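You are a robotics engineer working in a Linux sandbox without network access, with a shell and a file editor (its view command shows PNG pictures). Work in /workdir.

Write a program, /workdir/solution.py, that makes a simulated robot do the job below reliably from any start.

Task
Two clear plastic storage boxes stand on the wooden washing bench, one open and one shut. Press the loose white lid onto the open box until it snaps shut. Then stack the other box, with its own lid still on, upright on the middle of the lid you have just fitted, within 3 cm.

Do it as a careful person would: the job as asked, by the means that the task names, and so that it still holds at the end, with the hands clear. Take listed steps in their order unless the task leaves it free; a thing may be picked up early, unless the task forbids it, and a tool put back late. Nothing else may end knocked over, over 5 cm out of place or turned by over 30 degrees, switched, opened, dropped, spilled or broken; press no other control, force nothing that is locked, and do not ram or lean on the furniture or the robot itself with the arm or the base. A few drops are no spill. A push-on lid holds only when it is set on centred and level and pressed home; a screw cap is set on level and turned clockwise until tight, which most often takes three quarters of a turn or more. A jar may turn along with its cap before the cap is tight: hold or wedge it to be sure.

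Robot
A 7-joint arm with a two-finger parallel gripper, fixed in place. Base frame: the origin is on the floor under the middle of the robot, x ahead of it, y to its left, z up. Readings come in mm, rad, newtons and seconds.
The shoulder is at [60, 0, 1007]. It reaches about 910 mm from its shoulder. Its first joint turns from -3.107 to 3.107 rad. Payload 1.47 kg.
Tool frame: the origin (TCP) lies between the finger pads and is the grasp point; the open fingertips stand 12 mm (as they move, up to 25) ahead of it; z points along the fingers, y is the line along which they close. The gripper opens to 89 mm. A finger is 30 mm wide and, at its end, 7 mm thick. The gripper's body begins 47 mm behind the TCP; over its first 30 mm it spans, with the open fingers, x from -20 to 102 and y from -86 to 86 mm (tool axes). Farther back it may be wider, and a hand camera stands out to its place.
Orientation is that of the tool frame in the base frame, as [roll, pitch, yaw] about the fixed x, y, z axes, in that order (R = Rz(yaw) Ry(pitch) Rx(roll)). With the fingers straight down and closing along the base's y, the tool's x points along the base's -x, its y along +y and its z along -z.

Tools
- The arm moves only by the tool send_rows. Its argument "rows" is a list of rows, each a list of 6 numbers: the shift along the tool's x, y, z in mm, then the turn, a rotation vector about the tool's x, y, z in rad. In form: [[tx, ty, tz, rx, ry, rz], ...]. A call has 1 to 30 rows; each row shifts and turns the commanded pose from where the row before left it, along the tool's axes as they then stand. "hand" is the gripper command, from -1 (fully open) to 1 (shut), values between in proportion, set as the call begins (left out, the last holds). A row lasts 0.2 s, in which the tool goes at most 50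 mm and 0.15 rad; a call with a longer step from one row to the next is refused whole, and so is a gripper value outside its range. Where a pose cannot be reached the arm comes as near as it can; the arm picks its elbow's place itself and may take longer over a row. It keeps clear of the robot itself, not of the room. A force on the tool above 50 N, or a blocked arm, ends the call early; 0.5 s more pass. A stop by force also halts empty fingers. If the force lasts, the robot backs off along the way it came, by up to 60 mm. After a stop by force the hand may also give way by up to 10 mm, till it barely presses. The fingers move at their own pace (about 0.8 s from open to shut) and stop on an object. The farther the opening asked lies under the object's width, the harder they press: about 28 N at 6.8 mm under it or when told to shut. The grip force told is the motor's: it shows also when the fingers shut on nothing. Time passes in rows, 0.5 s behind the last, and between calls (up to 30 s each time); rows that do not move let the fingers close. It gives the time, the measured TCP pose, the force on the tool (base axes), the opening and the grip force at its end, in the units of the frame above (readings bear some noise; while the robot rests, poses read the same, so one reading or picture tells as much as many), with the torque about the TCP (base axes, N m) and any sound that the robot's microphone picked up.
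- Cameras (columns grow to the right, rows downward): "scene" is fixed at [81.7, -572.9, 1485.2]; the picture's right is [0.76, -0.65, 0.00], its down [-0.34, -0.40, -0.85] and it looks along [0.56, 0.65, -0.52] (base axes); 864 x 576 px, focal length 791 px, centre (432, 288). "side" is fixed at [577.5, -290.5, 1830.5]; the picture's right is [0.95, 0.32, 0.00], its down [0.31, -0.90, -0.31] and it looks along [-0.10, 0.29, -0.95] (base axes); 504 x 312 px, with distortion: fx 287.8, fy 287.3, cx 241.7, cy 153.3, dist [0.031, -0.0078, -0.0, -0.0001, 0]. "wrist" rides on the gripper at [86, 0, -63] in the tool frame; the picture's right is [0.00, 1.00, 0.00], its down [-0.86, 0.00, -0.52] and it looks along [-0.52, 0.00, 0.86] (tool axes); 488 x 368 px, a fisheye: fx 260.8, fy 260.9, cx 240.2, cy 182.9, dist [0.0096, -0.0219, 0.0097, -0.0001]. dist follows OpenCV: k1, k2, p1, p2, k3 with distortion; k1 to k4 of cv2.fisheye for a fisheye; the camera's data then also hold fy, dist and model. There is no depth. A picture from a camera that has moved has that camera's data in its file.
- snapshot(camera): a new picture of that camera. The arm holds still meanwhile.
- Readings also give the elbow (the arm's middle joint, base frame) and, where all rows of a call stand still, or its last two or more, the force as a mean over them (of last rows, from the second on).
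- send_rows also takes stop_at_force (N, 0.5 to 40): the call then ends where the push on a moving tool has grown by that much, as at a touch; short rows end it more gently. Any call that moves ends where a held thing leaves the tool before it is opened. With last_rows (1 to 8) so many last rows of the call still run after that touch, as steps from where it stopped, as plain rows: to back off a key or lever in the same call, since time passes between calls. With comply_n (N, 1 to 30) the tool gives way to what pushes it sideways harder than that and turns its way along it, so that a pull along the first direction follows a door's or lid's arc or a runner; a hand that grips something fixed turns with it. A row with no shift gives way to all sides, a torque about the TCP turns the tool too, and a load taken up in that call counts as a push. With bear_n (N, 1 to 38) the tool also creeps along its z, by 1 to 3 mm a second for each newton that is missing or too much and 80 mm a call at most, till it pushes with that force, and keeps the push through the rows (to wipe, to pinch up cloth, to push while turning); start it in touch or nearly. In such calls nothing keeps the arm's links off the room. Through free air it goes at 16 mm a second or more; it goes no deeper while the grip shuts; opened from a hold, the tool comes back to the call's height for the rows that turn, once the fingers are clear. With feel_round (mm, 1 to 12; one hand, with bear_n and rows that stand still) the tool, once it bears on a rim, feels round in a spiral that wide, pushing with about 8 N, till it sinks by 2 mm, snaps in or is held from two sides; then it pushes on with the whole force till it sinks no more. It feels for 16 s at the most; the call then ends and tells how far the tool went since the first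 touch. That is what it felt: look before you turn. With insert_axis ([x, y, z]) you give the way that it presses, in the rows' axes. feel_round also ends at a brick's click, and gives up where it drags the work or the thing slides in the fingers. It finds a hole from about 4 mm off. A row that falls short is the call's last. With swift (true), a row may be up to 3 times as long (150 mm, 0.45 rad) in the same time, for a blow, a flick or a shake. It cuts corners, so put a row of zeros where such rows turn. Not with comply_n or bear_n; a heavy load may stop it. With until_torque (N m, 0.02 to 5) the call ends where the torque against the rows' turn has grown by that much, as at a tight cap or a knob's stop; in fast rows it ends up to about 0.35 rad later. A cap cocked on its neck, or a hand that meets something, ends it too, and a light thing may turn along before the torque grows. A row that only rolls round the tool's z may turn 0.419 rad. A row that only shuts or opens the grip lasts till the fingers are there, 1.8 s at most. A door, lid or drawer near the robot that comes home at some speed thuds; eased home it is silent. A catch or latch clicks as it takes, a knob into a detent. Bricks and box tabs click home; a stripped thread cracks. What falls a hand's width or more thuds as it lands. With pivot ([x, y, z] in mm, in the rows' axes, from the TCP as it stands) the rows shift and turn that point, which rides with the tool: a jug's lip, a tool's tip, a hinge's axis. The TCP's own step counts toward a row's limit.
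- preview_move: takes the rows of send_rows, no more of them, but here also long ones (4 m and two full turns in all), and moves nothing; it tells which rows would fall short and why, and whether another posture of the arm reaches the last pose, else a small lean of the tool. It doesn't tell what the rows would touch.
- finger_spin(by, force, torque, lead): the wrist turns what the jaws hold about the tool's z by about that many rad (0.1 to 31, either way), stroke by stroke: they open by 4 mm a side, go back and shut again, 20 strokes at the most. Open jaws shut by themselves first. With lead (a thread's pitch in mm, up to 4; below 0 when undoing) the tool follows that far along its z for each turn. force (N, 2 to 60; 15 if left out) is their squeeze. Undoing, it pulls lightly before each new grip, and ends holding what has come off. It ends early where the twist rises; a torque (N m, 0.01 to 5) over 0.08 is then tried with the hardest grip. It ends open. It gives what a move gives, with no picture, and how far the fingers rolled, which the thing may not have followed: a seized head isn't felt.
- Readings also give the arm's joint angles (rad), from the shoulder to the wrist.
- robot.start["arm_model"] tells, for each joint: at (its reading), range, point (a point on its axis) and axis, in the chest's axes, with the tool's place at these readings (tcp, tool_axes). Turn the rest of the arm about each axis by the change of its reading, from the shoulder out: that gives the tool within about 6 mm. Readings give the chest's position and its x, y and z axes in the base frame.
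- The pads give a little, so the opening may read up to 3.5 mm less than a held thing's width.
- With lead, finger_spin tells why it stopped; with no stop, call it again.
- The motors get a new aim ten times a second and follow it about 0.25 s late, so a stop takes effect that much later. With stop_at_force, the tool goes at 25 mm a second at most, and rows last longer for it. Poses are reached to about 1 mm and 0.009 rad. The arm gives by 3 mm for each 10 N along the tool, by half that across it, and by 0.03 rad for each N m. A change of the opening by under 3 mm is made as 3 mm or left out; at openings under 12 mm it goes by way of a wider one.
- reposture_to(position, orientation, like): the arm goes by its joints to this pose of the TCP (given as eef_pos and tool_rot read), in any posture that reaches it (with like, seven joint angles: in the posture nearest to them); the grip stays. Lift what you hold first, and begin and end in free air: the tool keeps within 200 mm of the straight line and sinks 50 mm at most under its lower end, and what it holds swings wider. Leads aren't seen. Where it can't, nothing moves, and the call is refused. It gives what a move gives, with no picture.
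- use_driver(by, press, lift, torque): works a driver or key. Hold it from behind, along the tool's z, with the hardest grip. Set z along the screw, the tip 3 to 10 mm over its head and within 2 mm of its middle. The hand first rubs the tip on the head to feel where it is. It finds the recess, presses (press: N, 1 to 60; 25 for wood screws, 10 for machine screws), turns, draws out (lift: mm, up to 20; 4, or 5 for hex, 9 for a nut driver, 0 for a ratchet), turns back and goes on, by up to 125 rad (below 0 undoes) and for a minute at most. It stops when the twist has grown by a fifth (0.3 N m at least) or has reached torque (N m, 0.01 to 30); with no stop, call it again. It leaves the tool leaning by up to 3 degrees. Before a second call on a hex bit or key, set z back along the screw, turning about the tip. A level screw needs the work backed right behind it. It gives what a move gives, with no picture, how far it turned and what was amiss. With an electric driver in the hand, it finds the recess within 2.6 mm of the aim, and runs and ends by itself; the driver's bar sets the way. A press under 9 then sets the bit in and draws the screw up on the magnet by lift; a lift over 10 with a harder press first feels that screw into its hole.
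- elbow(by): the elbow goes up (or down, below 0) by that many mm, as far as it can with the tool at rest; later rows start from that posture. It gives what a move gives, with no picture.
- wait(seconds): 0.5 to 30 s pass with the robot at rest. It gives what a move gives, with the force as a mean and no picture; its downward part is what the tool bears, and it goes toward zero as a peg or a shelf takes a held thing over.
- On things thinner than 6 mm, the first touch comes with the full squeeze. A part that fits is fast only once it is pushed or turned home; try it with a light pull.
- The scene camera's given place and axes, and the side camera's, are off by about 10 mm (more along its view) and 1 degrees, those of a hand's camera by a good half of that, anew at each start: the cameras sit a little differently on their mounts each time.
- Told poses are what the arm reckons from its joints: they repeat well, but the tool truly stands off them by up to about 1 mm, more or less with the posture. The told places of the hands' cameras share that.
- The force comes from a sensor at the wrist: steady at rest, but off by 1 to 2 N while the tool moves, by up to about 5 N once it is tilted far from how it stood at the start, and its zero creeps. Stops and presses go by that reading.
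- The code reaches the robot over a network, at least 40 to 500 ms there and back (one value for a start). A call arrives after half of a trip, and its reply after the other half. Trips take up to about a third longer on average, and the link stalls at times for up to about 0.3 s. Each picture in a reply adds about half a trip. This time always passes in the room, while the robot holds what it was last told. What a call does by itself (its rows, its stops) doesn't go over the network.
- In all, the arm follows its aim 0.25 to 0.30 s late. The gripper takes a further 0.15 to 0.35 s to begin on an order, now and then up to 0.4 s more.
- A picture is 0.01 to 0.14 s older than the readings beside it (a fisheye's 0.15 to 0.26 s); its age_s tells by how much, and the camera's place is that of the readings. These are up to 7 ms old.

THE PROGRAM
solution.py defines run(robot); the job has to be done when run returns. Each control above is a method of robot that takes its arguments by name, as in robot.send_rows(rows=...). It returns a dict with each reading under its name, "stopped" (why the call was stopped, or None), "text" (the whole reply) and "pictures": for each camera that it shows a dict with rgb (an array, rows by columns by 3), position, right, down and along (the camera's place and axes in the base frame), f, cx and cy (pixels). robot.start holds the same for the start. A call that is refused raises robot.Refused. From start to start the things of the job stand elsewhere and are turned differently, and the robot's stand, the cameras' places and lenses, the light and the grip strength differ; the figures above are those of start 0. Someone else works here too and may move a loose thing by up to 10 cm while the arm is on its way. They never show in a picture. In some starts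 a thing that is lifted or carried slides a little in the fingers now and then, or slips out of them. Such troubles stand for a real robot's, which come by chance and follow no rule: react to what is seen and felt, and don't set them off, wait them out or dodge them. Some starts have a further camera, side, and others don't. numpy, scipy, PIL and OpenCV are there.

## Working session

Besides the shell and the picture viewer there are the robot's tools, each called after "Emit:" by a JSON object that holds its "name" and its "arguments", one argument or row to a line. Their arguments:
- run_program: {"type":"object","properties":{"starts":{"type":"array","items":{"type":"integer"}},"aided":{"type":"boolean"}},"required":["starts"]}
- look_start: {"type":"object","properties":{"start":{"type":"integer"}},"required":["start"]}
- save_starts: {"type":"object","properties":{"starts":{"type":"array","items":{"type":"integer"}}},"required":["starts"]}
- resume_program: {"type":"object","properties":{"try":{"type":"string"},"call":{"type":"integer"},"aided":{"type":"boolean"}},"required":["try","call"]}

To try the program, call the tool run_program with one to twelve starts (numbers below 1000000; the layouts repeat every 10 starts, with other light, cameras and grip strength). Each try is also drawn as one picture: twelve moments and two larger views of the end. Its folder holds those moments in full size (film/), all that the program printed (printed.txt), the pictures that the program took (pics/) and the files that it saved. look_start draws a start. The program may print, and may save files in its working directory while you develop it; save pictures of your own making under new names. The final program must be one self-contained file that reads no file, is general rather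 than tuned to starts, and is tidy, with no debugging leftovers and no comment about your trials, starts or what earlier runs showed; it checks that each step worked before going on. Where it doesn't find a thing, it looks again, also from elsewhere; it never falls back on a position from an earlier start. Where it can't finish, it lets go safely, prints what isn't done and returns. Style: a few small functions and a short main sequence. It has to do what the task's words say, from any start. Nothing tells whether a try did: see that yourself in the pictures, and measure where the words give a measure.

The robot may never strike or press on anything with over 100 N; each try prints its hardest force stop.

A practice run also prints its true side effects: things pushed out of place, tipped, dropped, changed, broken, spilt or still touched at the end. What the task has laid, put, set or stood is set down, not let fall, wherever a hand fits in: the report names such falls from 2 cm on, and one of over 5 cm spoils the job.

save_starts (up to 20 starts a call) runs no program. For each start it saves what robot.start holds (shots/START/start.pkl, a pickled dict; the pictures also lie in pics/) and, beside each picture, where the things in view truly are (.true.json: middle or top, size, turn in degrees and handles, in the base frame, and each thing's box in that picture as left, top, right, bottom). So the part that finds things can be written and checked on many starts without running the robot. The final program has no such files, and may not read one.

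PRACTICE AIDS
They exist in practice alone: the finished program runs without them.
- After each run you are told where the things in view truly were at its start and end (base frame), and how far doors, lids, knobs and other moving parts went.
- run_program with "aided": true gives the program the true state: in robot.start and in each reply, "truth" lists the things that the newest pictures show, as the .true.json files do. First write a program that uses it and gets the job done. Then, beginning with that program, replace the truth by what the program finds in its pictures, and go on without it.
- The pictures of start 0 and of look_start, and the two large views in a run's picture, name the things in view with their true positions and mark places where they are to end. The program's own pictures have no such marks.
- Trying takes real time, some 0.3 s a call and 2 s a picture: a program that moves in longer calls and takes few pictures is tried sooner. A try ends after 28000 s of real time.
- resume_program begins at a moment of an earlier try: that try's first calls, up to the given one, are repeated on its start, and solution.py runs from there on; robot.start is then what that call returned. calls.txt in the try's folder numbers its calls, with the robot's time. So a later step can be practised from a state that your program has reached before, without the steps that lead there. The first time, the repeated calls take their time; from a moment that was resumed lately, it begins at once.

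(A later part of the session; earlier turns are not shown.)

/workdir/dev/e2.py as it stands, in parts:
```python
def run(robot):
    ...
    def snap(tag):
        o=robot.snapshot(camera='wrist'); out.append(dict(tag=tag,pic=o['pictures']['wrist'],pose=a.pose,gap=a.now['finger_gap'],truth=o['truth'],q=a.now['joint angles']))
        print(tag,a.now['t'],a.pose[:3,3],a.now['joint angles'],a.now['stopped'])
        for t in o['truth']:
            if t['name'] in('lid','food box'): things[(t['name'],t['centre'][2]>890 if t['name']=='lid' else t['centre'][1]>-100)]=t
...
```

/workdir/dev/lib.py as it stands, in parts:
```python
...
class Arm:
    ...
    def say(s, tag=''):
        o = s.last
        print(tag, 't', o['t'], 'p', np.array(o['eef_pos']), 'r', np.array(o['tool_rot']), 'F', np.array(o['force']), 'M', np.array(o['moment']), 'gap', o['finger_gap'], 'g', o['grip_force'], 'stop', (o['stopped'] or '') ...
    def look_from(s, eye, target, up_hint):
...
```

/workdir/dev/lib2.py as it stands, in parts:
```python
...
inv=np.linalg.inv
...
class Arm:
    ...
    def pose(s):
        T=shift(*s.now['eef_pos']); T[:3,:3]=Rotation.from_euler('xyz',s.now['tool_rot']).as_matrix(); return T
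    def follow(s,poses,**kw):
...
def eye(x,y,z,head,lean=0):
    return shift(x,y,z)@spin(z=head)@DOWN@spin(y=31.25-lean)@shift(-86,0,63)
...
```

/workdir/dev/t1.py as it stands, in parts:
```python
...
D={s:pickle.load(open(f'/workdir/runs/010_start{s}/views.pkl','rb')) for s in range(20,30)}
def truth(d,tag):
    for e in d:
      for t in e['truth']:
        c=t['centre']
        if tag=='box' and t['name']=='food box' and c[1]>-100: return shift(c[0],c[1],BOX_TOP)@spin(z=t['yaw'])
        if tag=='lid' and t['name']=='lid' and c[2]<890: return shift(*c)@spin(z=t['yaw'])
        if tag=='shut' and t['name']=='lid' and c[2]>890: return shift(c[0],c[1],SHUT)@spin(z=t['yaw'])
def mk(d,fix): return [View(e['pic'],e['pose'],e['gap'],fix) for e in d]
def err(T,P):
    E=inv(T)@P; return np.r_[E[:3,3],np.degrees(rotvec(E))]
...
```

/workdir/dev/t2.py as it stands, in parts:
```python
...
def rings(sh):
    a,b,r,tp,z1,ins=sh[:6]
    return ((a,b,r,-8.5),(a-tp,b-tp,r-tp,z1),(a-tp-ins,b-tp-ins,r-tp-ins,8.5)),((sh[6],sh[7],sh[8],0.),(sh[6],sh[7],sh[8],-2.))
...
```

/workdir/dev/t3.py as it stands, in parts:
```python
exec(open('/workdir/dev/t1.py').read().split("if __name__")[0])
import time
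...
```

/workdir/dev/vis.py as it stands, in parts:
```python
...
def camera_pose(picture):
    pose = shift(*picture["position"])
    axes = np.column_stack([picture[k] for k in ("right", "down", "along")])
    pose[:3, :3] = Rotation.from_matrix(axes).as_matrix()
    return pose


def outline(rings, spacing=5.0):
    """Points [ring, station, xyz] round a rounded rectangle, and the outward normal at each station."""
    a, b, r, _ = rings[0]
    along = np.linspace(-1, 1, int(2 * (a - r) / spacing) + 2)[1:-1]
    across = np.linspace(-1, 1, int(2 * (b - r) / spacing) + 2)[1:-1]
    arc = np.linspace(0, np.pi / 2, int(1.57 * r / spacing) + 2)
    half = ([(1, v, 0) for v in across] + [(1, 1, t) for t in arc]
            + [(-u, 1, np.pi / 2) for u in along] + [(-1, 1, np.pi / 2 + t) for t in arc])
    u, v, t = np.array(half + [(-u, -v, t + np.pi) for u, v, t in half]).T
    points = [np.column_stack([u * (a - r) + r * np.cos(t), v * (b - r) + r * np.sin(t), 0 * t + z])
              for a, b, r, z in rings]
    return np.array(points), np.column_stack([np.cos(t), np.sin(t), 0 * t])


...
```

```bash
cd /workdir; cat > solution.py <<'E'
"""Snaps the loose lid onto the open box, then stacks the shut box on it.

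Lid and box are wider than the jaws, so both are held by a pinch on the lid's raised rim. The lid is hooked over one
long edge of the box, swung down and pressed home. Things are found by fitting their outlines to wrist pictures.
Lengths are in mm, angles in degrees, poses are 4 x 4 matrices; a thing's x runs along it and its z points up.
"""
import cv2
import numpy as np
from numpy.linalg import inv, norm
from scipy.optimize import least_squares
from scipy.spatial.transform import Rotation

BENCH = 850.0                  # height of the bench top
BOX_TOP = BENCH + 61.0         # rim of a box on the bench
SHUT = BENCH + 59.4            # middle of a lid that is snapped onto such a box
SEATED = SHUT + 1.3            # middle of a lid that sits on the box but is not yet pressed home
LOOSE = BENCH + 13.0           # middle of a lid on the bench
STOREY = 64.0                  # from one lid to the next in the stack
RECESS = 4.5                   # floor of a lid's recess, over the lid's middle
TIP = 25.0                     # fingertips ahead of the TCP when the jaws are nearly shut
AJAR = 32.0                    # opening of the jaws round a rim
REACH = 645.0                  # farthest from the shoulder's axis that the upright tool works
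TRIES = 8

# Outlines: rings of (half length, half width, corner radius, height). A box's frame lies in the plane of its rim.
LID = ((85.0, 49.0, 28.5, -8.5), (85.0, 49.0, 28.5, 5.5), (82.5, 46.5, 26.0, 8.5))
RIM = ((81.0, 45.0, 24.5, 0.0), (81.0, 45.0, 24.5, -2.0))

# How far a fit may stray from its first guess: three shifts, three turns.
FREE = (30, 30, 30, 15, 15, 15)
FLAT = (30, 30, 0.01, 0.01, 0.01, 15)
MOUNT = (7, 7, 12, 0.8, 0.8, 0.8)

# Places over the bench from which things are searched for.
LOOKOUTS = ((660, -270), (660, 0), (660, 290), (760, 150), (560, 400), (740, 400),
            (540, 140), (540, -140), (760, -150), (560, -400))


class Setback(Exception):
    """A step did not work; the scene has to be looked at anew."""


# ------------------------------------------------------------------ poses

def frame(place=(0, 0, 0), turn=(0, 0, 0)):
    pose = np.eye(4)
    pose[:3, :3], pose[:3, 3] = Rotation.from_rotvec(turn).as_matrix(), place
    return pose


def shift(x=0.0, y=0.0, z=0.0):
    return frame((x, y, z))


def spin(x=0.0, y=0.0, z=0.0):
    return frame(turn=np.radians((x, y, z)))


def rotvec(pose):
    return Rotation.from_matrix(pose[:3, :3]).as_rotvec()


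def apply(pose, points):
    return points @ pose[:3, :3].T + pose[:3, 3]


def wrap(angle):
    return (angle + 180) % 360 - 180


def heading(pose):
    return np.degrees(np.arctan2(pose[1, 0], pose[0, 0]))


def bearing(pose):
    return np.degrees(np.arctan2(pose[1, 3], pose[0, 3] - 60))


def roll(tool):
    """The tool's heading against the arm's; the wrist's stop lies near 180."""
    return wrap(heading(tool) - bearing(tool))


def radius(pose):
    return np.hypot(pose[0, 3] - 60, pose[1, 3])


def tilt(pose):
    return np.degrees(np.arccos(min(1.0, pose[2, 2])))


def apart(a, b):
    return norm(a[:2, 3] - b[:2, 3])


def level(pose, z):
    return shift(*pose[:2, 3], z) @ spin(z=heading(pose))


def outline(rings, spacing=5.0):
    """Points [ring, station, xyz] round a rounded rectangle, and the outward normal at each station."""
    a, b, r, _ = rings[0]
    along = np.linspace(-1, 1, int(2 * (a - r) / spacing) + 2)[1:-1]
    across = np.linspace(-1, 1, int(2 * (b - r) / spacing) + 2)[1:-1]
    arc = np.linspace(0, np.pi / 2, int(1.57 * r / spacing) + 2)
    half = ([(1, v, 0) for v in across] + [(1, 1, t) for t in arc]
            + [(-u, 1, np.pi / 2) for u in along] + [(-1, 1, np.pi / 2 + t) for t in arc])
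    u, v, t = np.array(half + [(-u, -v, t + np.pi) for u, v, t in half]).T
    points = [np.column_stack([u * (a - r) + r * np.cos(t), v * (b - r) + r * np.sin(t), 0 * t + z])
              for a, b, r, z in rings]
    return np.array(points), np.column_stack([np.cos(t), np.sin(t), 0 * t])


def beyond(rings, x, y):
    """How far points, given in a thing's frame, lie outside its outline."""
    a, b, r, _ = rings[0]
    return np.hypot(np.maximum(abs(x) - a + r, 0), np.maximum(abs(y) - b + r, 0)) - r


def room(points, others):
    """The least distance, seen from above, between the points and any of the other things."""
    return min(beyond(LID, *apply(inv(level(other, 0)), points).T[:2]).min() for other in others)


def way_is_clear(start, end, others, margin):
    """Whether a thing can go straight from one pose to another, keeping its first heading."""
    points = apply(start, outline(LID)[0][0])
    margin = min(margin, room(points, others) - 1)
    return all(room(points + u * (end[:3, 3] - start[:3, 3]), others) > margin for u in np.linspace(0, 1, 12))


DOWN = spin(x=180)


# ------------------------------------------------------------------ seeing

def camera_pose(picture):
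    pose = shift(*picture["position"])
    axes = np.column_stack([picture[key] for key in ("right", "down", "along")])
    pose[:3, :3] = Rotation.from_matrix(axes).as_matrix()
    return pose


def sample(image, pixels):
    flat = pixels.reshape(len(pixels), -1, 2).astype(np.float32)
    return cv2.remap(image, flat, None, cv2.INTER_LINEAR).reshape(pixels.shape[:-1])


class View:
    """A picture of the wrist camera. `fix` is the camera's true pose as seen from its told one."""

    def __init__(self, picture, tool, gap, fix):
        self.picture, self.told, self.fix = picture, camera_pose(picture), fix
        red, _, self.blue = np.float32(picture["rgb"]).transpose(2, 0, 1) + 12
        self.greyness = np.log(self.blue) - 0.7 * np.log(red)
        rows, cols = np.indices(red.shape)
        self.free = np.uint8(255 * (np.hypot(cols - picture["cx"], rows - picture["cy"]) < 1.02 * picture["f"]))
        fingers = [(TIP, gap / 2 + 7), (-22, gap / 2 + 20), (-47, 75)]
        for part in (fingers[:2], fingers[1:]):
            corners = np.array([(x, side * y, z) for z, y in part for x in (-16, 16) for side in (-1, 1)])
            self.hide(apply(tool, corners), 20 if np.allclose(fix, np.eye(4)) else 5)

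    def project(self, points, fix=None):
        pic = self.picture
        p = apply(inv(self.told @ (self.fix if fix is None else fix)), points)
        off = np.hypot(p[..., 0], p[..., 1]) + 1e-9
        angle = np.arctan2(off, p[..., 2])
        bent = angle * (1 + sum(k * np.minimum(angle, 1.3) ** (2 * i + 2) for i, k in enumerate(pic["dist"])))
        return p[..., :2] * (bent / off)[..., None] * (pic["f"], pic["fy"]) + (pic["cx"], pic["cy"])

    def hide(self, points, margin):
        hull = cv2.convexHull(np.int32(self.project(points).reshape(-1, 2)))
        cv2.fillConvexPoly(self.free, hull, 0)
        cv2.polylines(self.free, [hull], True, 0, 2 * margin)

    def shows(self, pixels):
        return sample(self.free, pixels) == 255


def edges(view, rings, pose, span):
    """Looks for the step from a thing to the bench within `span` pixels of its expected contour.

    Gives the contour's points (thing's frame), the pixels found, their normals, and how many were in view."""
    points, normals = outline(rings)
    pixels = view.project(apply(pose, points))
    tangent = view.project(apply(pose, points[0] + np.cross((0, 0, 1), normals))) - pixels[0]
    tangent /= norm(tangent, axis=1, keepdims=True)
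    out = np.column_stack([-tangent[:, 1], tangent[:, 0]])
    stations = np.arange(len(out))
    outermost = (pixels * out).sum(2).argmax(0), stations
    points, pixels = points[outermost], pixels[outermost]
    steps = np.arange(-span - 1.5, span + 2, 0.5)
    grid = (pixels[:, None, None] + steps[:, None, None] * out[:, None, None]
            + np.arange(-2, 3)[:, None] * tangent[:, None, None])
    profile = sample(np.sqrt(view.blue) / 10 if rings is LID else view.greyness, grid).mean(2)
    drop, steps = profile[:, :-4] - profile[:, 4:], steps[2:-2]
    best = (drop * (1 - 0.3 * (steps / span) ** 2))[:, 1:-1].argmax(1) + 1
    before, peak, after = (drop[stations, best + k] for k in (-1, 0, 1))
    found = steps[best] + np.clip(0.25 * (after - before) / np.maximum(2 * peak - before - after, 1e-6), -0.5, 0.5)
    seen = view.shows(grid).all((1, 2))
    good = seen & (peak > 0.04)
    return points[good], (pixels + found[:, None] * out)[good], out[good], seen.sum()


def solve(views, found, pose, stray, blur):
    """The pose that best explains the edges found; six more entries in `stray` free the camera's fix too.

    Gives the pose, the fix and the share of the visible contour that lies on an edge."""
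    scale = np.array(stray) * np.resize([1, 1, 1] + [np.pi / 180] * 3, len(stray))

    def unpack(x):
        d = x * scale
        return pose @ frame(d[:3], d[3:6]), frame(d[6:9], d[9:]) if len(d) > 6 else None

    def misses(x):
        moved, fix = unpack(x)
        return np.concatenate([((view.project(apply(moved, points), fix) - pixels) * out).sum(1)
                               for view, (points, pixels, out, _) in zip(views, found)])

    def cost(x):
        miss = misses(x) / blur
        return np.r_[blur * np.sign(miss) * np.sqrt(np.log1p(miss * miss)), x]

    x = least_squares(cost, np.zeros(len(scale)), x_scale="jac", max_nfev=15).x
    return (*unpack(x), (abs(misses(x)) < 1).sum() / max(sum(f[3] for f in found), 25 * len(views)))


def fit(views, rings, pose, stray, spans=(9, 5, 3, 2)):
    """Draws a thing's outline onto the edges in the views; gives its pose and the share of the contour that fits."""
    for span in spans:
        pose, _, share = solve(views, [edges(view, rings, pose, span) for view in views], pose, stray, span / 5)
    return pose, share


def candidates(view, rings, around, reach):
    """Level poses at the height of `around`, within `reach` of it, where the outline meets many edges."""
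    cell = 3.0
    span = np.arange(-reach - 100, reach + 100, cell)
    x, y = np.meshgrid(around[0, 3] + span, around[1, 3] + span)
    pixels = view.project(np.dstack([x, y, 0 * x + around[2, 3]]))
    free = cv2.erode(np.float32(view.shows(pixels)), np.ones((3, 3)))
    slope = np.gradient(cv2.GaussianBlur(sample(view.greyness, pixels), (0, 0), 1.2))
    slope = slope * free / np.maximum(np.hypot(*slope), 0.04)
    u, v = np.meshgrid(*[np.arange(-32, 33) * cell] * 2)
    yaws, scores = np.arange(0, 180, 5), []
    for c, s in zip(np.cos(np.radians(yaws)), np.sin(np.radians(yaws))):
        inside = np.gradient(np.float32(1 / (1 + np.exp(beyond(rings, c * u + s * v, c * v - s * u) / 1.5))))
        weight = np.hypot(*inside)
        match = sum(cv2.filter2D(image, -1, kernel) for image, kernel in zip(slope, inside))
        scores.append(match / np.maximum(cv2.filter2D(free, -1, weight), 0.75 * weight.sum()))
    score, best = np.max(scores, 0), np.argmax(scores, 0)
    score[np.hypot(x - around[0, 3], y - around[1, 3]) > reach] = 0
    found = []
    while len(found) < 8 and score.max() > 0.3:
        at = np.unravel_index(score.argmax(), score.shape)
        found.append(shift(x[at], y[at], around[2, 3]) @ spin(z=yaws[best[at]]))
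        score[np.hypot(x - x[at], y - y[at]) < 40] = 0
    return found


def looks_like(view, rings, pose):
    """Whether the inside of the outline is evenly white (a lid) or evenly and faintly tinted (a clear box)."""
    def tones(where):
        pixels = view.project(apply(pose, outline(where)[0].reshape(-1, 3)))
        return np.log(sample(view.blue, pixels)[view.shows(pixels)])

    inner, outer = tones(((66, 30, 15, 0), (55, 18, 10, 0), (42, 6, 5, 0))), tones(((105, 69, 45, 0),))
    if min(len(inner), len(outer)) < 10:
        return False
    lighter, spread = np.median(inner) - np.percentile(outer, 35), np.subtract(*np.percentile(inner, (85, 15)))
    return spread < 0.5 and (lighter > 0.55) == (rings is LID)


def detect(view, rings, around, reach):
    """All lids, or all open boxes, that the view shows within `reach` of a place; the best fit first."""
    found = []
    for guess in candidates(view, rings, around, reach):
        if any(apart(guess, pose) < 60 for pose, _ in found):
            continue
        for lean in [spin()] if rings is RIM else [spin(), spin(x=30), spin(x=-30), spin(y=20), spin(y=-20)]:
            if rings is LID and not looks_like(view, LID, guess):
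                break
            pose, share = (fit([view], LID, guess @ lean, FREE, (20, 14, 9, 5, 3, 2)) if rings is LID
                           else fit([view], RIM, guess, FLAT, (6, 4, 3, 2)))
            if share > 0.75 and BENCH - 25 < pose[2, 3] < BENCH + 170 and looks_like(view, rings, pose):
                found.append((pose, share))
                break
    return [pose for pose, _ in sorted(found, key=lambda entry: -entry[1])]


# ------------------------------------------------------------------ moving

class Arm:
    def __init__(self, robot):
        self.robot, self.now, self.sounds = robot, robot.start, ""
        self.mount = inv(self.pose) @ camera_pose(robot.start["pictures"]["wrist"])
        self.fix = np.eye(4)
        self.grip = None         # the tool's pose in the frame of the lid that it holds

    @property
    def pose(self):
        pose = shift(*self.now["eef_pos"])
        pose[:3, :3] = Rotation.from_euler("xyz", self.now["tool_rot"]).as_matrix()
        return pose

    @property
    def held(self):
        return self.pose @ inv(self.grip)

    def send(self, rows, **options):
        """Gives True if all rows ran."""
        self.now = self.robot.send_rows(rows=rows, **options)
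        self.sounds += str(self.now.get("heard", ""))
        if self.grip is not None and self.now["finger_gap"] < 6:
            raise Setback("the load slipped out of the fingers")
        return not self.now["stopped"]

    def follow(self, poses, **options):
        steps = [inv(a) @ b for a, b in zip([self.pose] + poses, poses)]
        rows = [np.r_[step[:3, 3], rotvec(step)].tolist() for step in steps]
        return all(self.send(rows[k:k + 30], **options) for k in range(0, len(rows), 30))

    def line(self, goal, step):
        """Poses on the straight way to the goal, rolling the way round that avoids the wrist's stop."""
        start = self.pose
        turn = roll(goal) - roll(start) + bearing(goal) - bearing(start)
        lean, way = rotvec(inv(start) @ spin(z=-turn) @ goal), goal[:3, 3] - start[:3, 3]
        count = int(max(norm(way) / step, (abs(np.radians(turn)) + norm(lean)) / 0.12)) + 1
        poses = []
        for u in np.arange(1, count + 1) / count:
            poses.append(spin(z=u * turn) @ start @ frame(turn=u * lean))
            poses[-1][:3, 3] = start[:3, 3] + u * way
        return poses

    def move(self, goal, step=35, **options):
        if not self.follow(self.line(goal, step) + [goal], **options):
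            raise Setback("the arm was stopped on its way: " + self.now["stopped"])

    def touch(self, goal, force=1.0):
        """Creeps towards the goal; gives True if it met something on the way."""
        return not self.follow(self.line(goal, 1.2), stop_at_force=force)

    def rise(self, z):
        if self.pose[2, 3] < z:
            self.move(shift(z=z - self.pose[2, 3]) @ self.pose)

    def jaws(self, opening):
        self.grip = None
        self.send([[0] * 6], hand=1 - opening / 44.4)

    def look(self):
        self.send([[0] * 6])
        picture = self.robot.snapshot(camera="wrist")["pictures"]["wrist"]
        return View(picture, self.pose, self.now["finger_gap"], self.fix)

    def vantage(self, target, distance, turn=0, lean=21):
        """The tool pose from which the camera sees the target clear of the fingers."""
        attitude = spin(z=bearing(target)) @ spin(y=-lean) @ spin(z=turn) @ DOWN
        spot = apply(self.mount @ self.fix, distance * np.array([0, -0.174, 0.985]))
        return shift(*target[:3, 3]) @ attitude @ shift(*-spot)

    def look_at(self, target, distance, turn=0, lean=21):
        goal = self.vantage(target, distance, turn, lean + max(0, radius(target) - 720) / 8)
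        self.rise(min(goal[2, 3], BENCH + 140))
        self.move(goal, hand=1)
        return self.look()

    def unfold(self):
        """Takes the posture with the elbow up and the wrist in the middle of its range."""
        goal = self.vantage(shift(*LOOKOUTS[0], BENCH), 420)
        try:
            self.now = self.robot.reposture_to(
                position=goal[:3, 3].tolist(), like=[np.radians(bearing(goal)), 0, 0, 1.7, 0, 1.2, 0],
                orientation=Rotation.from_matrix(goal[:3, :3]).as_euler("xyz").tolist())
        except self.robot.Refused:
            self.move(self.pose @ spin(z=-90 * np.sign(self.now["joint angles"][6])))


# ------------------------------------------------------------------ finding

def sweep(arm, rings, z):
    """Yields what is seen of a kind of thing from one lookout after another."""
    for x, y in LOOKOUTS:
        yield from detect(arm.look_at(shift(x, y, BENCH), 420), rings, shift(x, y, z), 300)


def find_lids(arm):
    """The loose lid and the lid of the shut box."""
    lids = []
    for pose in sweep(arm, LID, BENCH + 40):
        if all(apart(pose, lid) > 110 for lid in lids):
            lids.append(pose)
        if len(lids) > 1 and np.ptp([lid[2, 3] for lid in lids]) > 25:
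            lids.sort(key=lambda lid: lid[2, 3])
            return lids[0], lids[-1]
    raise Setback("the two lids were not found")


def inspect(arm, rings, guess, others=()):
    """Looks closely at a thing that should be near the guess; gives its pose, or None, and the last view."""
    for distance, turn, reach in ((210, 0, 130), (340, 30, 220), (210, 0, 130), (210, -30, 130), (210, 0, 130)):
        view = arm.look_at(guess, distance, turn)
        found = [pose for pose in detect(view, rings, guess, reach) if all(apart(pose, o) > 40 for o in others)]
        if found:
            pose = min(found, key=lambda pose: apart(pose, guess))
            if distance < 300 and apart(pose, guess) < 40:
                return pose, view
            guess = pose
        elif distance > 300:
            break
    return None, view


def locate(arm, rings, guess=None, others=()):
    """Finds a thing near the guess, or else anywhere on the bench, but not where one of the others is."""
    pose, view = (None, None) if guess is None else inspect(arm, rings, guess, others)
    sightings = sweep(arm, rings, BOX_TOP if rings is RIM else BENCH + 40)
    while pose is None:
        guess = next((seen for seen in sightings if all(apart(seen, o) > 110 for o in others)), None)
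        if guess is None:
            raise Setback("the open box was not found" if rings is RIM else "a lid was not found")
        pose, view = inspect(arm, rings, guess, others)
    return pose, view


def calibrate(arm, shut, loose):
    """Finds the wrist camera's true pose from views of the shut box's lid; gives that lid's pose."""
    shut, _ = locate(arm, LID, shut, [loose])
    views, found = [], []
    for distance, turn, lean in ((300, 0, 21), (190, -70, 18), (190, 0, 42), (190, 70, 18)):
        view = arm.look_at(shut, distance, turn, lean)
        for pose in detect(view, LID, shut, 50)[:1]:
            pose = pose @ spin(z=180 * (pose[:3, 0] @ shut[:3, 0] < 0))
            views.append(view)
            found.append(edges(view, LID, pose, 2))
    if len(views) < 4:
        raise Setback("the shut box was not seen from all sides")
    for blur in (10, 2, 0.5):
        shut, fix, share = solve(views, found, level(shut, SHUT), FLAT + MOUNT, blur)
    print("CAL", fix[:3, 3], np.degrees(rotvec(fix)), share)  # DEV
    if share < 0.8:
        raise Setback("the views of the shut box do not agree")
    arm.fix = fix
    return shut


# ------------------------------------------------------------------ handling

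def rim_grip(side):
    """The tool's pose, in a lid's frame, when it pinches the middle of one long rim."""
    return shift(0, 42.5 * side, RECESS + TIP) @ DOWN


def strain(tool):
    """How awkward a tool pose is for the arm."""
    return 3 * max(0, radius(tool) - 610) + 30 * max(0, abs(roll(tool)) - 135)


def in_reach(thing):
    return min(radius(thing @ rim_grip(side)) for side in (-1, 1)) < REACH


def choose_grip(lid, goal, others):
    """Which way round to take the lid and to set it down, and by which rim. Gives lid, goal and side."""
    def cost(choice):
        lid, goal, side = choice
        take, put = lid @ rim_grip(side), goal @ rim_grip(side)
        finger = apply(lid, np.array([(x, 65.0 * side, 0) for x in (-20, 20)]))
        cramped = room(finger, others) < 20 and take[2, 3] < BOX_TOP + TIP
        return (strain(take) + strain(put) + radius(put) - 2 * take[2, 3] + 1000 * cramped
                + 0.3 * abs(roll(put) - roll(take)))

    return min(((lid @ spin(z=a), goal @ spin(z=b), side) for a in (0, 180) for b in (0, 180) for side in (-1, 1)),
               key=cost)


def draw_near(arm, thing, rings, others):
    """Slides a thing that stands too far off into reach, by a leaning pinch on the rim that points at the robot."""
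    moves = [spin(z=angle) @ shift(-way) @ spin(z=-angle) for way in range(20, 320, 10) for angle in range(-50, 60, 10)]
    for margin in (50, 25, 0):
        free = [move for move in moves if in_reach(shift(25) @ move @ thing) and (move @ thing)[0, 3] > 540
                and way_is_clear(thing, move @ thing, others, margin)]
        if free:
            break
    else:
        raise Setback("there is no free place within reach")
    length, width = np.subtract(rings[0][:2], 6.5 if rings is LID else 4)
    walls = [thing @ spin(z=turn) @ shift(y=side * (length if turn % 180 else width))
             for turn in (0, 90, 180, 270) for side in (-1, 1)]
    wall = min((wall for wall in walls if abs(roll(wall)) < 55), key=radius)
    tool = wall @ shift(z=RECESS + 4 if rings is LID else -12) @ DOWN @ spin(y=25) @ shift(z=-TIP)
    arm.move(shift(z=50) @ tool, hand=1 - AJAR / 44.4)
    arm.move(shift(z=10 if rings is LID else 25) @ tool)
    if arm.touch(tool) != (rings is LID):
        raise Setback("the rim was not where it was seen")
    arm.jaws(0)
    if arm.now["finger_gap"] > 3:
        arm.move(free[0] @ shift(z=1) @ arm.pose, step=12)
    arm.jaws(AJAR)
    arm.move(shift(z=50) @ arm.pose)


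def pick(arm, lid, side, view):
    """Pinches a lid's rim after a last look from right above it; gives the lid's pose as found."""
    arm.move(lid @ shift(z=45) @ rim_grip(side), hand=1 - AJAR / 44.4)
    close = arm.look()
    seen, share = fit([close], LID, lid, FREE)
    if share < 0.7 or apart(seen, lid) > 8:
        raise Setback("the lid is no longer where it was")
    lid, _ = fit([view, close], LID, seen, FREE, (3, 2))
    log(arm, "pick", lid, share)  # DEV
    arm.move(lid @ shift(z=9) @ rim_grip(side))
    arm.touch(lid @ shift(z=-4) @ rim_grip(side))
    depth = (inv(lid @ rim_grip(side)) @ arm.pose)[2, 3]
    arm.jaws(0)
    print("GRIP", round(depth, 1), arm.now["finger_gap"], arm.now["grip_force"])  # DEV
    if not 9 < arm.now["finger_gap"] < 15 or depth < -3:
        raise Setback("the fingers missed the rim")
    arm.grip = rim_grip(side)
    return lid


def carry(arm, goal, clear, others):
    """Takes the held thing to a pose: low over the bench while the way is free, then at the height `clear`."""
    start = arm.held
    arm.move(shift(z=22) @ arm.pose, step=12)
    if apart(start, goal) > 240 and tilt(start) < 10:
        stage = level(goal, arm.held[2, 3])
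        stage[:2, 3] += (start[:2, 3] - goal[:2, 3]) * 215 / apart(start, goal)
        if way_is_clear(start, stage, others, 60):
            arm.move(stage @ arm.grip, step=25)
    arm.rise(arm.pose[2, 3] + clear - arm.held[2, 3])
    arm.move(shift(z=max(0, arm.held[2, 3] - goal[2, 3])) @ goal @ arm.grip, step=25)
    if arm.held[2, 3] > goal[2, 3] + 3:
        arm.move(goal @ arm.grip)


def peek(arm, rings, target):
    """With a load in hand over the target: measures how the load sits in the fingers and where the target is now."""
    view = arm.look()
    held, share = fit([view], LID, arm.held, (5, 2, 3, 8, 5, 2), (14, 9, 5, 3, 2))
    slide = inv(arm.held) @ held
    print("HELD", slide[:3, 3], np.degrees(rotvec(slide)), round(share, 2))  # DEV
    if share < 0.6 or tilt(slide) > 8:
        raise Setback("the load has slid in the fingers")
    arm.grip = inv(held) @ arm.pose
    view.hide(apply(held, outline(LID)[0]), 4)
    seen, share = fit([view], rings, target, (4, 4, 0.01, 0.01, 0.01, 0.5), (7, 5, 3, 2))
    log(arm, "peek", seen, share, (inv(target) @ seen)[:3, 3], heading(inv(target) @ seen))  # DEV
    if share < 0.7 or apart(seen, target) > 5:
        raise Setback("the box is no longer where it was")
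    return seen


def let_go(arm):
    arm.jaws(AJAR - 6)
    arm.move(arm.pose @ shift(z=-30), step=15)


def set_down(arm, place):
    """Lowers the held thing until it is borne, and lets go."""
    arm.move(shift(z=9) @ place @ arm.grip, step=15)
    if not arm.touch(shift(z=-7) @ place @ arm.grip, 1.5):
        raise Setback("there is nothing under the load")
    print("SET", round(arm.held[2, 3] - place[2, 3], 1))  # DEV
    let_go(arm)


def hinged(box, side, angle, push, lift):
    """The lid's pose when it is tipped about the gripped edge, pushed that far past the box's rim and lifted."""
    return box @ shift(0, side * (45 - push), lift) @ spin(x=-side * angle) @ shift(0, -side * 45.5, -0.3)


def hook_on(arm, box, side):
    """Lowers the gripped edge outside the rim, pushes it home against the box and swings the lid level."""
    arm.move(hinged(box, side, 14, -15, 24) @ arm.grip, step=20)
    if not arm.follow(arm.line(hinged(box, side, 14, -15, 3) @ arm.grip, 4), stop_at_force=3):
        raise Setback("the lid met the box too early")
    slide = [hinged(box, side, 14, push, 3) for push in np.linspace(-13, 3, 9)]
    swing = [hinged(box, side, 14 * (1 - u), 3 + 2.5 * u, 3 - 1.5 * u) for u in np.linspace(0.1, 1, 10)]
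    arm.follow([pose @ arm.grip for pose in slide + swing])
    log(arm, "hooked")  # DEV
    let_go(arm)


def press_home(arm, lid):
    """Presses on the lid with shut fingers, harder and harder, until it snaps; gives True if it did."""
    lid = level(lid, SEATED)
    attitude = spin(z=bearing(lid)) @ DOWN
    for along in (0, 45, -45):
        tool = shift(*apply(lid, np.array([along, 0, RECESS + TIP]))) @ attitude
        arm.move(shift(z=12) @ tool, hand=1)
        if not arm.touch(shift(z=-5) @ tool, 1.5) or arm.pose[2, 3] > tool[2, 3] + 2:
            break
        print("PRESS", round(arm.pose[2, 3] - tool[2, 3], 1), end=" ")  # DEV
        for force in (15, 24, 31, 38, 38):
            if "snap" not in arm.sounds:
                arm.send([[0] * 6] * 8, bear_n=force)
                print(force, end=" ")  # DEV
        print(arm.sounds)  # DEV
        arm.move(shift(z=35) @ arm.pose, step=10)
        if "snap" in arm.sounds:
            break
    return "snap" in arm.sounds


# ------------------------------------------------------------------ the job

class Job:
    """The steps of the job, and where each thing was last known to be."""

    def __init__(self, arm):
        self.arm = arm
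        self.lid = self.shut = self.box = None      # the loose lid, the shut box's lid, the open box's rim
        self.load = self.origin = None              # name of what the hand took last, and a free place for it

    def survey(self):
        self.lid, shut = find_lids(self.arm)
        self.shut = calibrate(self.arm, shut, self.lid)
        self.box, _ = locate(self.arm, RIM, others=[self.lid, self.shut])

    def fetch(self, name, goal, others, beside):
        """Finds the named lid and takes it; gives the goal, turned to suit the grip, and the side gripped."""
        lid, view = locate(self.arm, LID, getattr(self, name), [beside])
        setattr(self, name, lid)
        log(self.arm, "found " + name, lid)  # DEV
        if not in_reach(lid):
            draw_near(self.arm, lid, LID, others)
            raise Setback("it had to be drawn nearer first")
        lid, goal, side = choose_grip(lid, goal, others)
        lid = pick(self.arm, lid, side, view)
        if self.load != name or room(apply(lid, outline(LID)[0][0]), others) > 20:
            self.load, self.origin = name, lid
        return goal, side

    def place_lid(self):
        arm = self.arm
        if apart(self.lid, self.box) > 130:
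            self.box, _ = locate(arm, RIM, self.box, [self.shut])
            log(arm, "box", self.box)  # DEV
            if not in_reach(self.box):
                draw_near(arm, self.box, RIM, [self.lid, self.shut])
                raise Setback("the open box had to be drawn nearer first")
        box, side = self.fetch("lid", self.box, [self.box, self.shut], self.shut)
        carry(arm, hinged(box, side, 25, 35, 35), BOX_TOP + 40, [self.shut])
        self.box = peek(arm, RIM, box)
        hook_on(arm, self.box, side)
        self.lid = level(self.box, SEATED)

    def lid_is_seated(self):
        if apart(self.lid, self.box) > 130:
            return False
        self.lid, _ = locate(self.arm, LID, self.lid, [self.shut])
        log(self.arm, "seated?", self.lid)  # DEV
        return tilt(self.lid) < 3 and abs(self.lid[2, 3] - SEATED) < 4

    def close_box(self):
        if not self.lid_is_seated():
            self.place_lid()
            if not self.lid_is_seated():
                raise Setback("the lid is not seated")
        self.box = level(self.lid, BOX_TOP)
        if not press_home(self.arm, self.lid):
            self.place_lid()
            raise Setback("the lid did not snap and was set on anew")

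    def is_stacked(self):
        if apart(self.shut, self.lid) > 130:
            return False
        top, _ = inspect(self.arm, LID, level(self.shut, SHUT + STOREY))
        log(self.arm, "stacked?", top)  # DEV
        if top is None or top[2, 3] < SHUT + STOREY - 10:
            return False
        self.shut = top
        return apart(top, self.lid) < 12 and tilt(top) < 6

    def stack(self):
        arm = self.arm
        if self.is_stacked():
            return
        if self.shut[2, 3] < SHUT + 40 or apart(self.shut, self.lid) > 60:
            self.lid = level(locate(arm, LID, self.lid, [self.shut])[0], SHUT)
        if not in_reach(self.lid):
            draw_near(arm, self.lid, LID, [self.shut])
            raise Setback("the lower box had to be drawn nearer first")
        lower, side = self.fetch("shut", self.lid, [self.lid], self.lid if self.shut[2, 3] < SHUT + 40 else shift())
        carry(arm, hinged(shift(z=STOREY) @ lower, side, 10, 20, 18), SHUT + STOREY + 22, [shift()])
        self.lid = peek(arm, LID, lower)
        set_down(arm, shift(z=STOREY) @ self.lid)
        self.shut = shift(z=STOREY) @ self.lid
        if not self.is_stacked():
            raise Setback("the box does not stand on the middle of the lid")

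    def recover(self):
        """Sets down what is still held, notes where the load went, and lifts the hand clear."""
        arm = self.arm
        try:
            if arm.grip is not None and arm.now["finger_gap"] >= 6:
                arm.move(shift(z=10) @ arm.pose)
                home = min((self.origin @ spin(z=turn) for turn in (0, 180)), key=lambda pose: strain(pose @ arm.grip))
                arm.move(level(home, arm.held[2, 3] + 5) @ arm.grip, step=25)
                set_down(arm, home)
                setattr(self, self.load, home)
        except Setback as setback:
            print("While setting down:", setback)
        if arm.grip is not None:
            setattr(self, self.load, level(arm.held, LOOSE if self.load == "lid" else SHUT))
        arm.jaws(AJAR)
        arm.follow(arm.line(shift(z=40) @ arm.pose, 20))

    def achieve(self, step):
        for _ in range(TRIES):
            try:
                step()
                return True
            except (Setback, self.arm.robot.Refused) as setback:
                print(f"{step.__name__}: {setback}")
                log(self.arm, "setback")  # DEV
                self.recover()
        return False


def run(robot):
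    arm = Arm(robot)
    job = Job(arm)
    arm.unfold()
    if not (job.achieve(job.survey) and job.achieve(job.close_box)):
        print("Not done: the lid is not snapped on, and the boxes are not stacked.")
    elif not job.achieve(job.stack):
        print("Not done: the lid is on, but the boxes are not stacked.")
    else:
        print("Done: the lid has snapped shut and the other box stands on its middle.")
    arm.follow(arm.line(arm.vantage(shift(560, arm.pose[1, 3], BENCH), 420), 35))


np.set_printoptions(precision=1, suppress=True, linewidth=200)  # DEV
def log(arm, tag, pose=None, *more):  # DEV
    things = [t for t in arm.now.get("truth", []) if t["name"] in ("lid", "food box") and apart(shift(*t["centre"]), arm.pose) < 200]  # DEV
    print(f"{arm.now['t']:.0f}s", tag, "" if pose is None else np.r_[pose[:3, 3], heading(pose), tilt(pose)], *[np.round(m, 2) for m in more], *[(t["name"][0], *map(int, t["centre"]), int(t["yaw"]), t["tilt"]) for t in things])  # DEV
E
cat > dev/t4.py <<'E'
import pickle,time
exec(open('/workdir/solution.py').read())
src=open('/workdir/dev/t1.py').read(); exec(src[src.index('D={'):src.index('FLAT=')])
for s,d in D.items():
    TT={k:truth(d,k) for k in('box','lid','shut')}
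    V=mk(d[9:12]+d[:1],np.eye(4)); F=[]; VV=[]
    for v in V:
        for P in detect(v,LID,TT['shut'],50)[:1]:
            P=P@spin(z=180*(P[:3,0]@TT['shut'][:3,0]<0)); F.append(edges(v,LID,P,2)); VV.append(v)
    P=TT['shut']
    for blur in(10,2,.5): P,fix,q=solve(VV,F,level(P,SHUT),FLAT+MOUNT,blur)
    out=[];t0=time.time()
    for i,v in enumerate(mk(d,fix)):
        c=shift(*d[i]['pic']['position']); o=''
        for rg,z in((LID,890),(RIM,911)):
            for P in detect(v,rg,shift(c[0,3],c[1,3],z),300 if i<3 else 130):
                k=[k for k,T in TT.items() if apart(T,P)<15]; k=k[0] if k else '?'
                o+=k[0] if (k=='box')==(rg is RIM) and k!='?' else f'!{k}{rg is LID}{P[:3,3]}'
        out.append(o or '-')
    print(s,len(VV),round(q,2),err(np.eye(4),fix),' '.join(out),round(time.time()-t0))
E
python3 dev/t4.py
```

```text
20 4 1.0 [-7.1  0.5  8.  -0.   0.3 -0.2] ls lsb l - b - l l l s s s 9
21 3 0.98 [ 0.8  6.3 -1.1  0.1 -1.2  0.1] l b lb - lb - ll l l s s s 7
22 4 1.0 [-2.5 -0.1  1.6  0.  -0.3 -0.2] ls lsb lb - - - l l l s s s 7
23 4 0.99 [ 1.5 -0.2  6.6  0.2  0.2  0.2] sl s lb - b - l l l s s s 7
24 3 0.99 [-4.  -2.5  5.1 -0.8 -0.5  0.1] l ls l - - b ll l l s s s 8
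25 4 0.9 [ 2.6  4.2 18.1  0.1  0.9  0.2] sl - l - - - l l l s s s 8
26 3 1.0 [ 0.4 -0.4 -3.3 -0.2  0.5  0. ] sl ls lb b - - l!?True[475.2  69.  942.6] l l!?True[ 466.  -117.6  912.8] s s s 8
27 4 0.99 [  0.8 -11.6   1.1  -0.2   0.8   0.3] ls lsb lb - b b l l l s s s 8
28 4 0.99 [ 1.1  0.3 -9.8  0.   0.4  0.4] ls lb b b b - l l l s s s 7
29 3 1.0 [-0.3  5.8  5.7 -0.4 -0.3 -0. ] l sl l - - - l l l s s s 8
```

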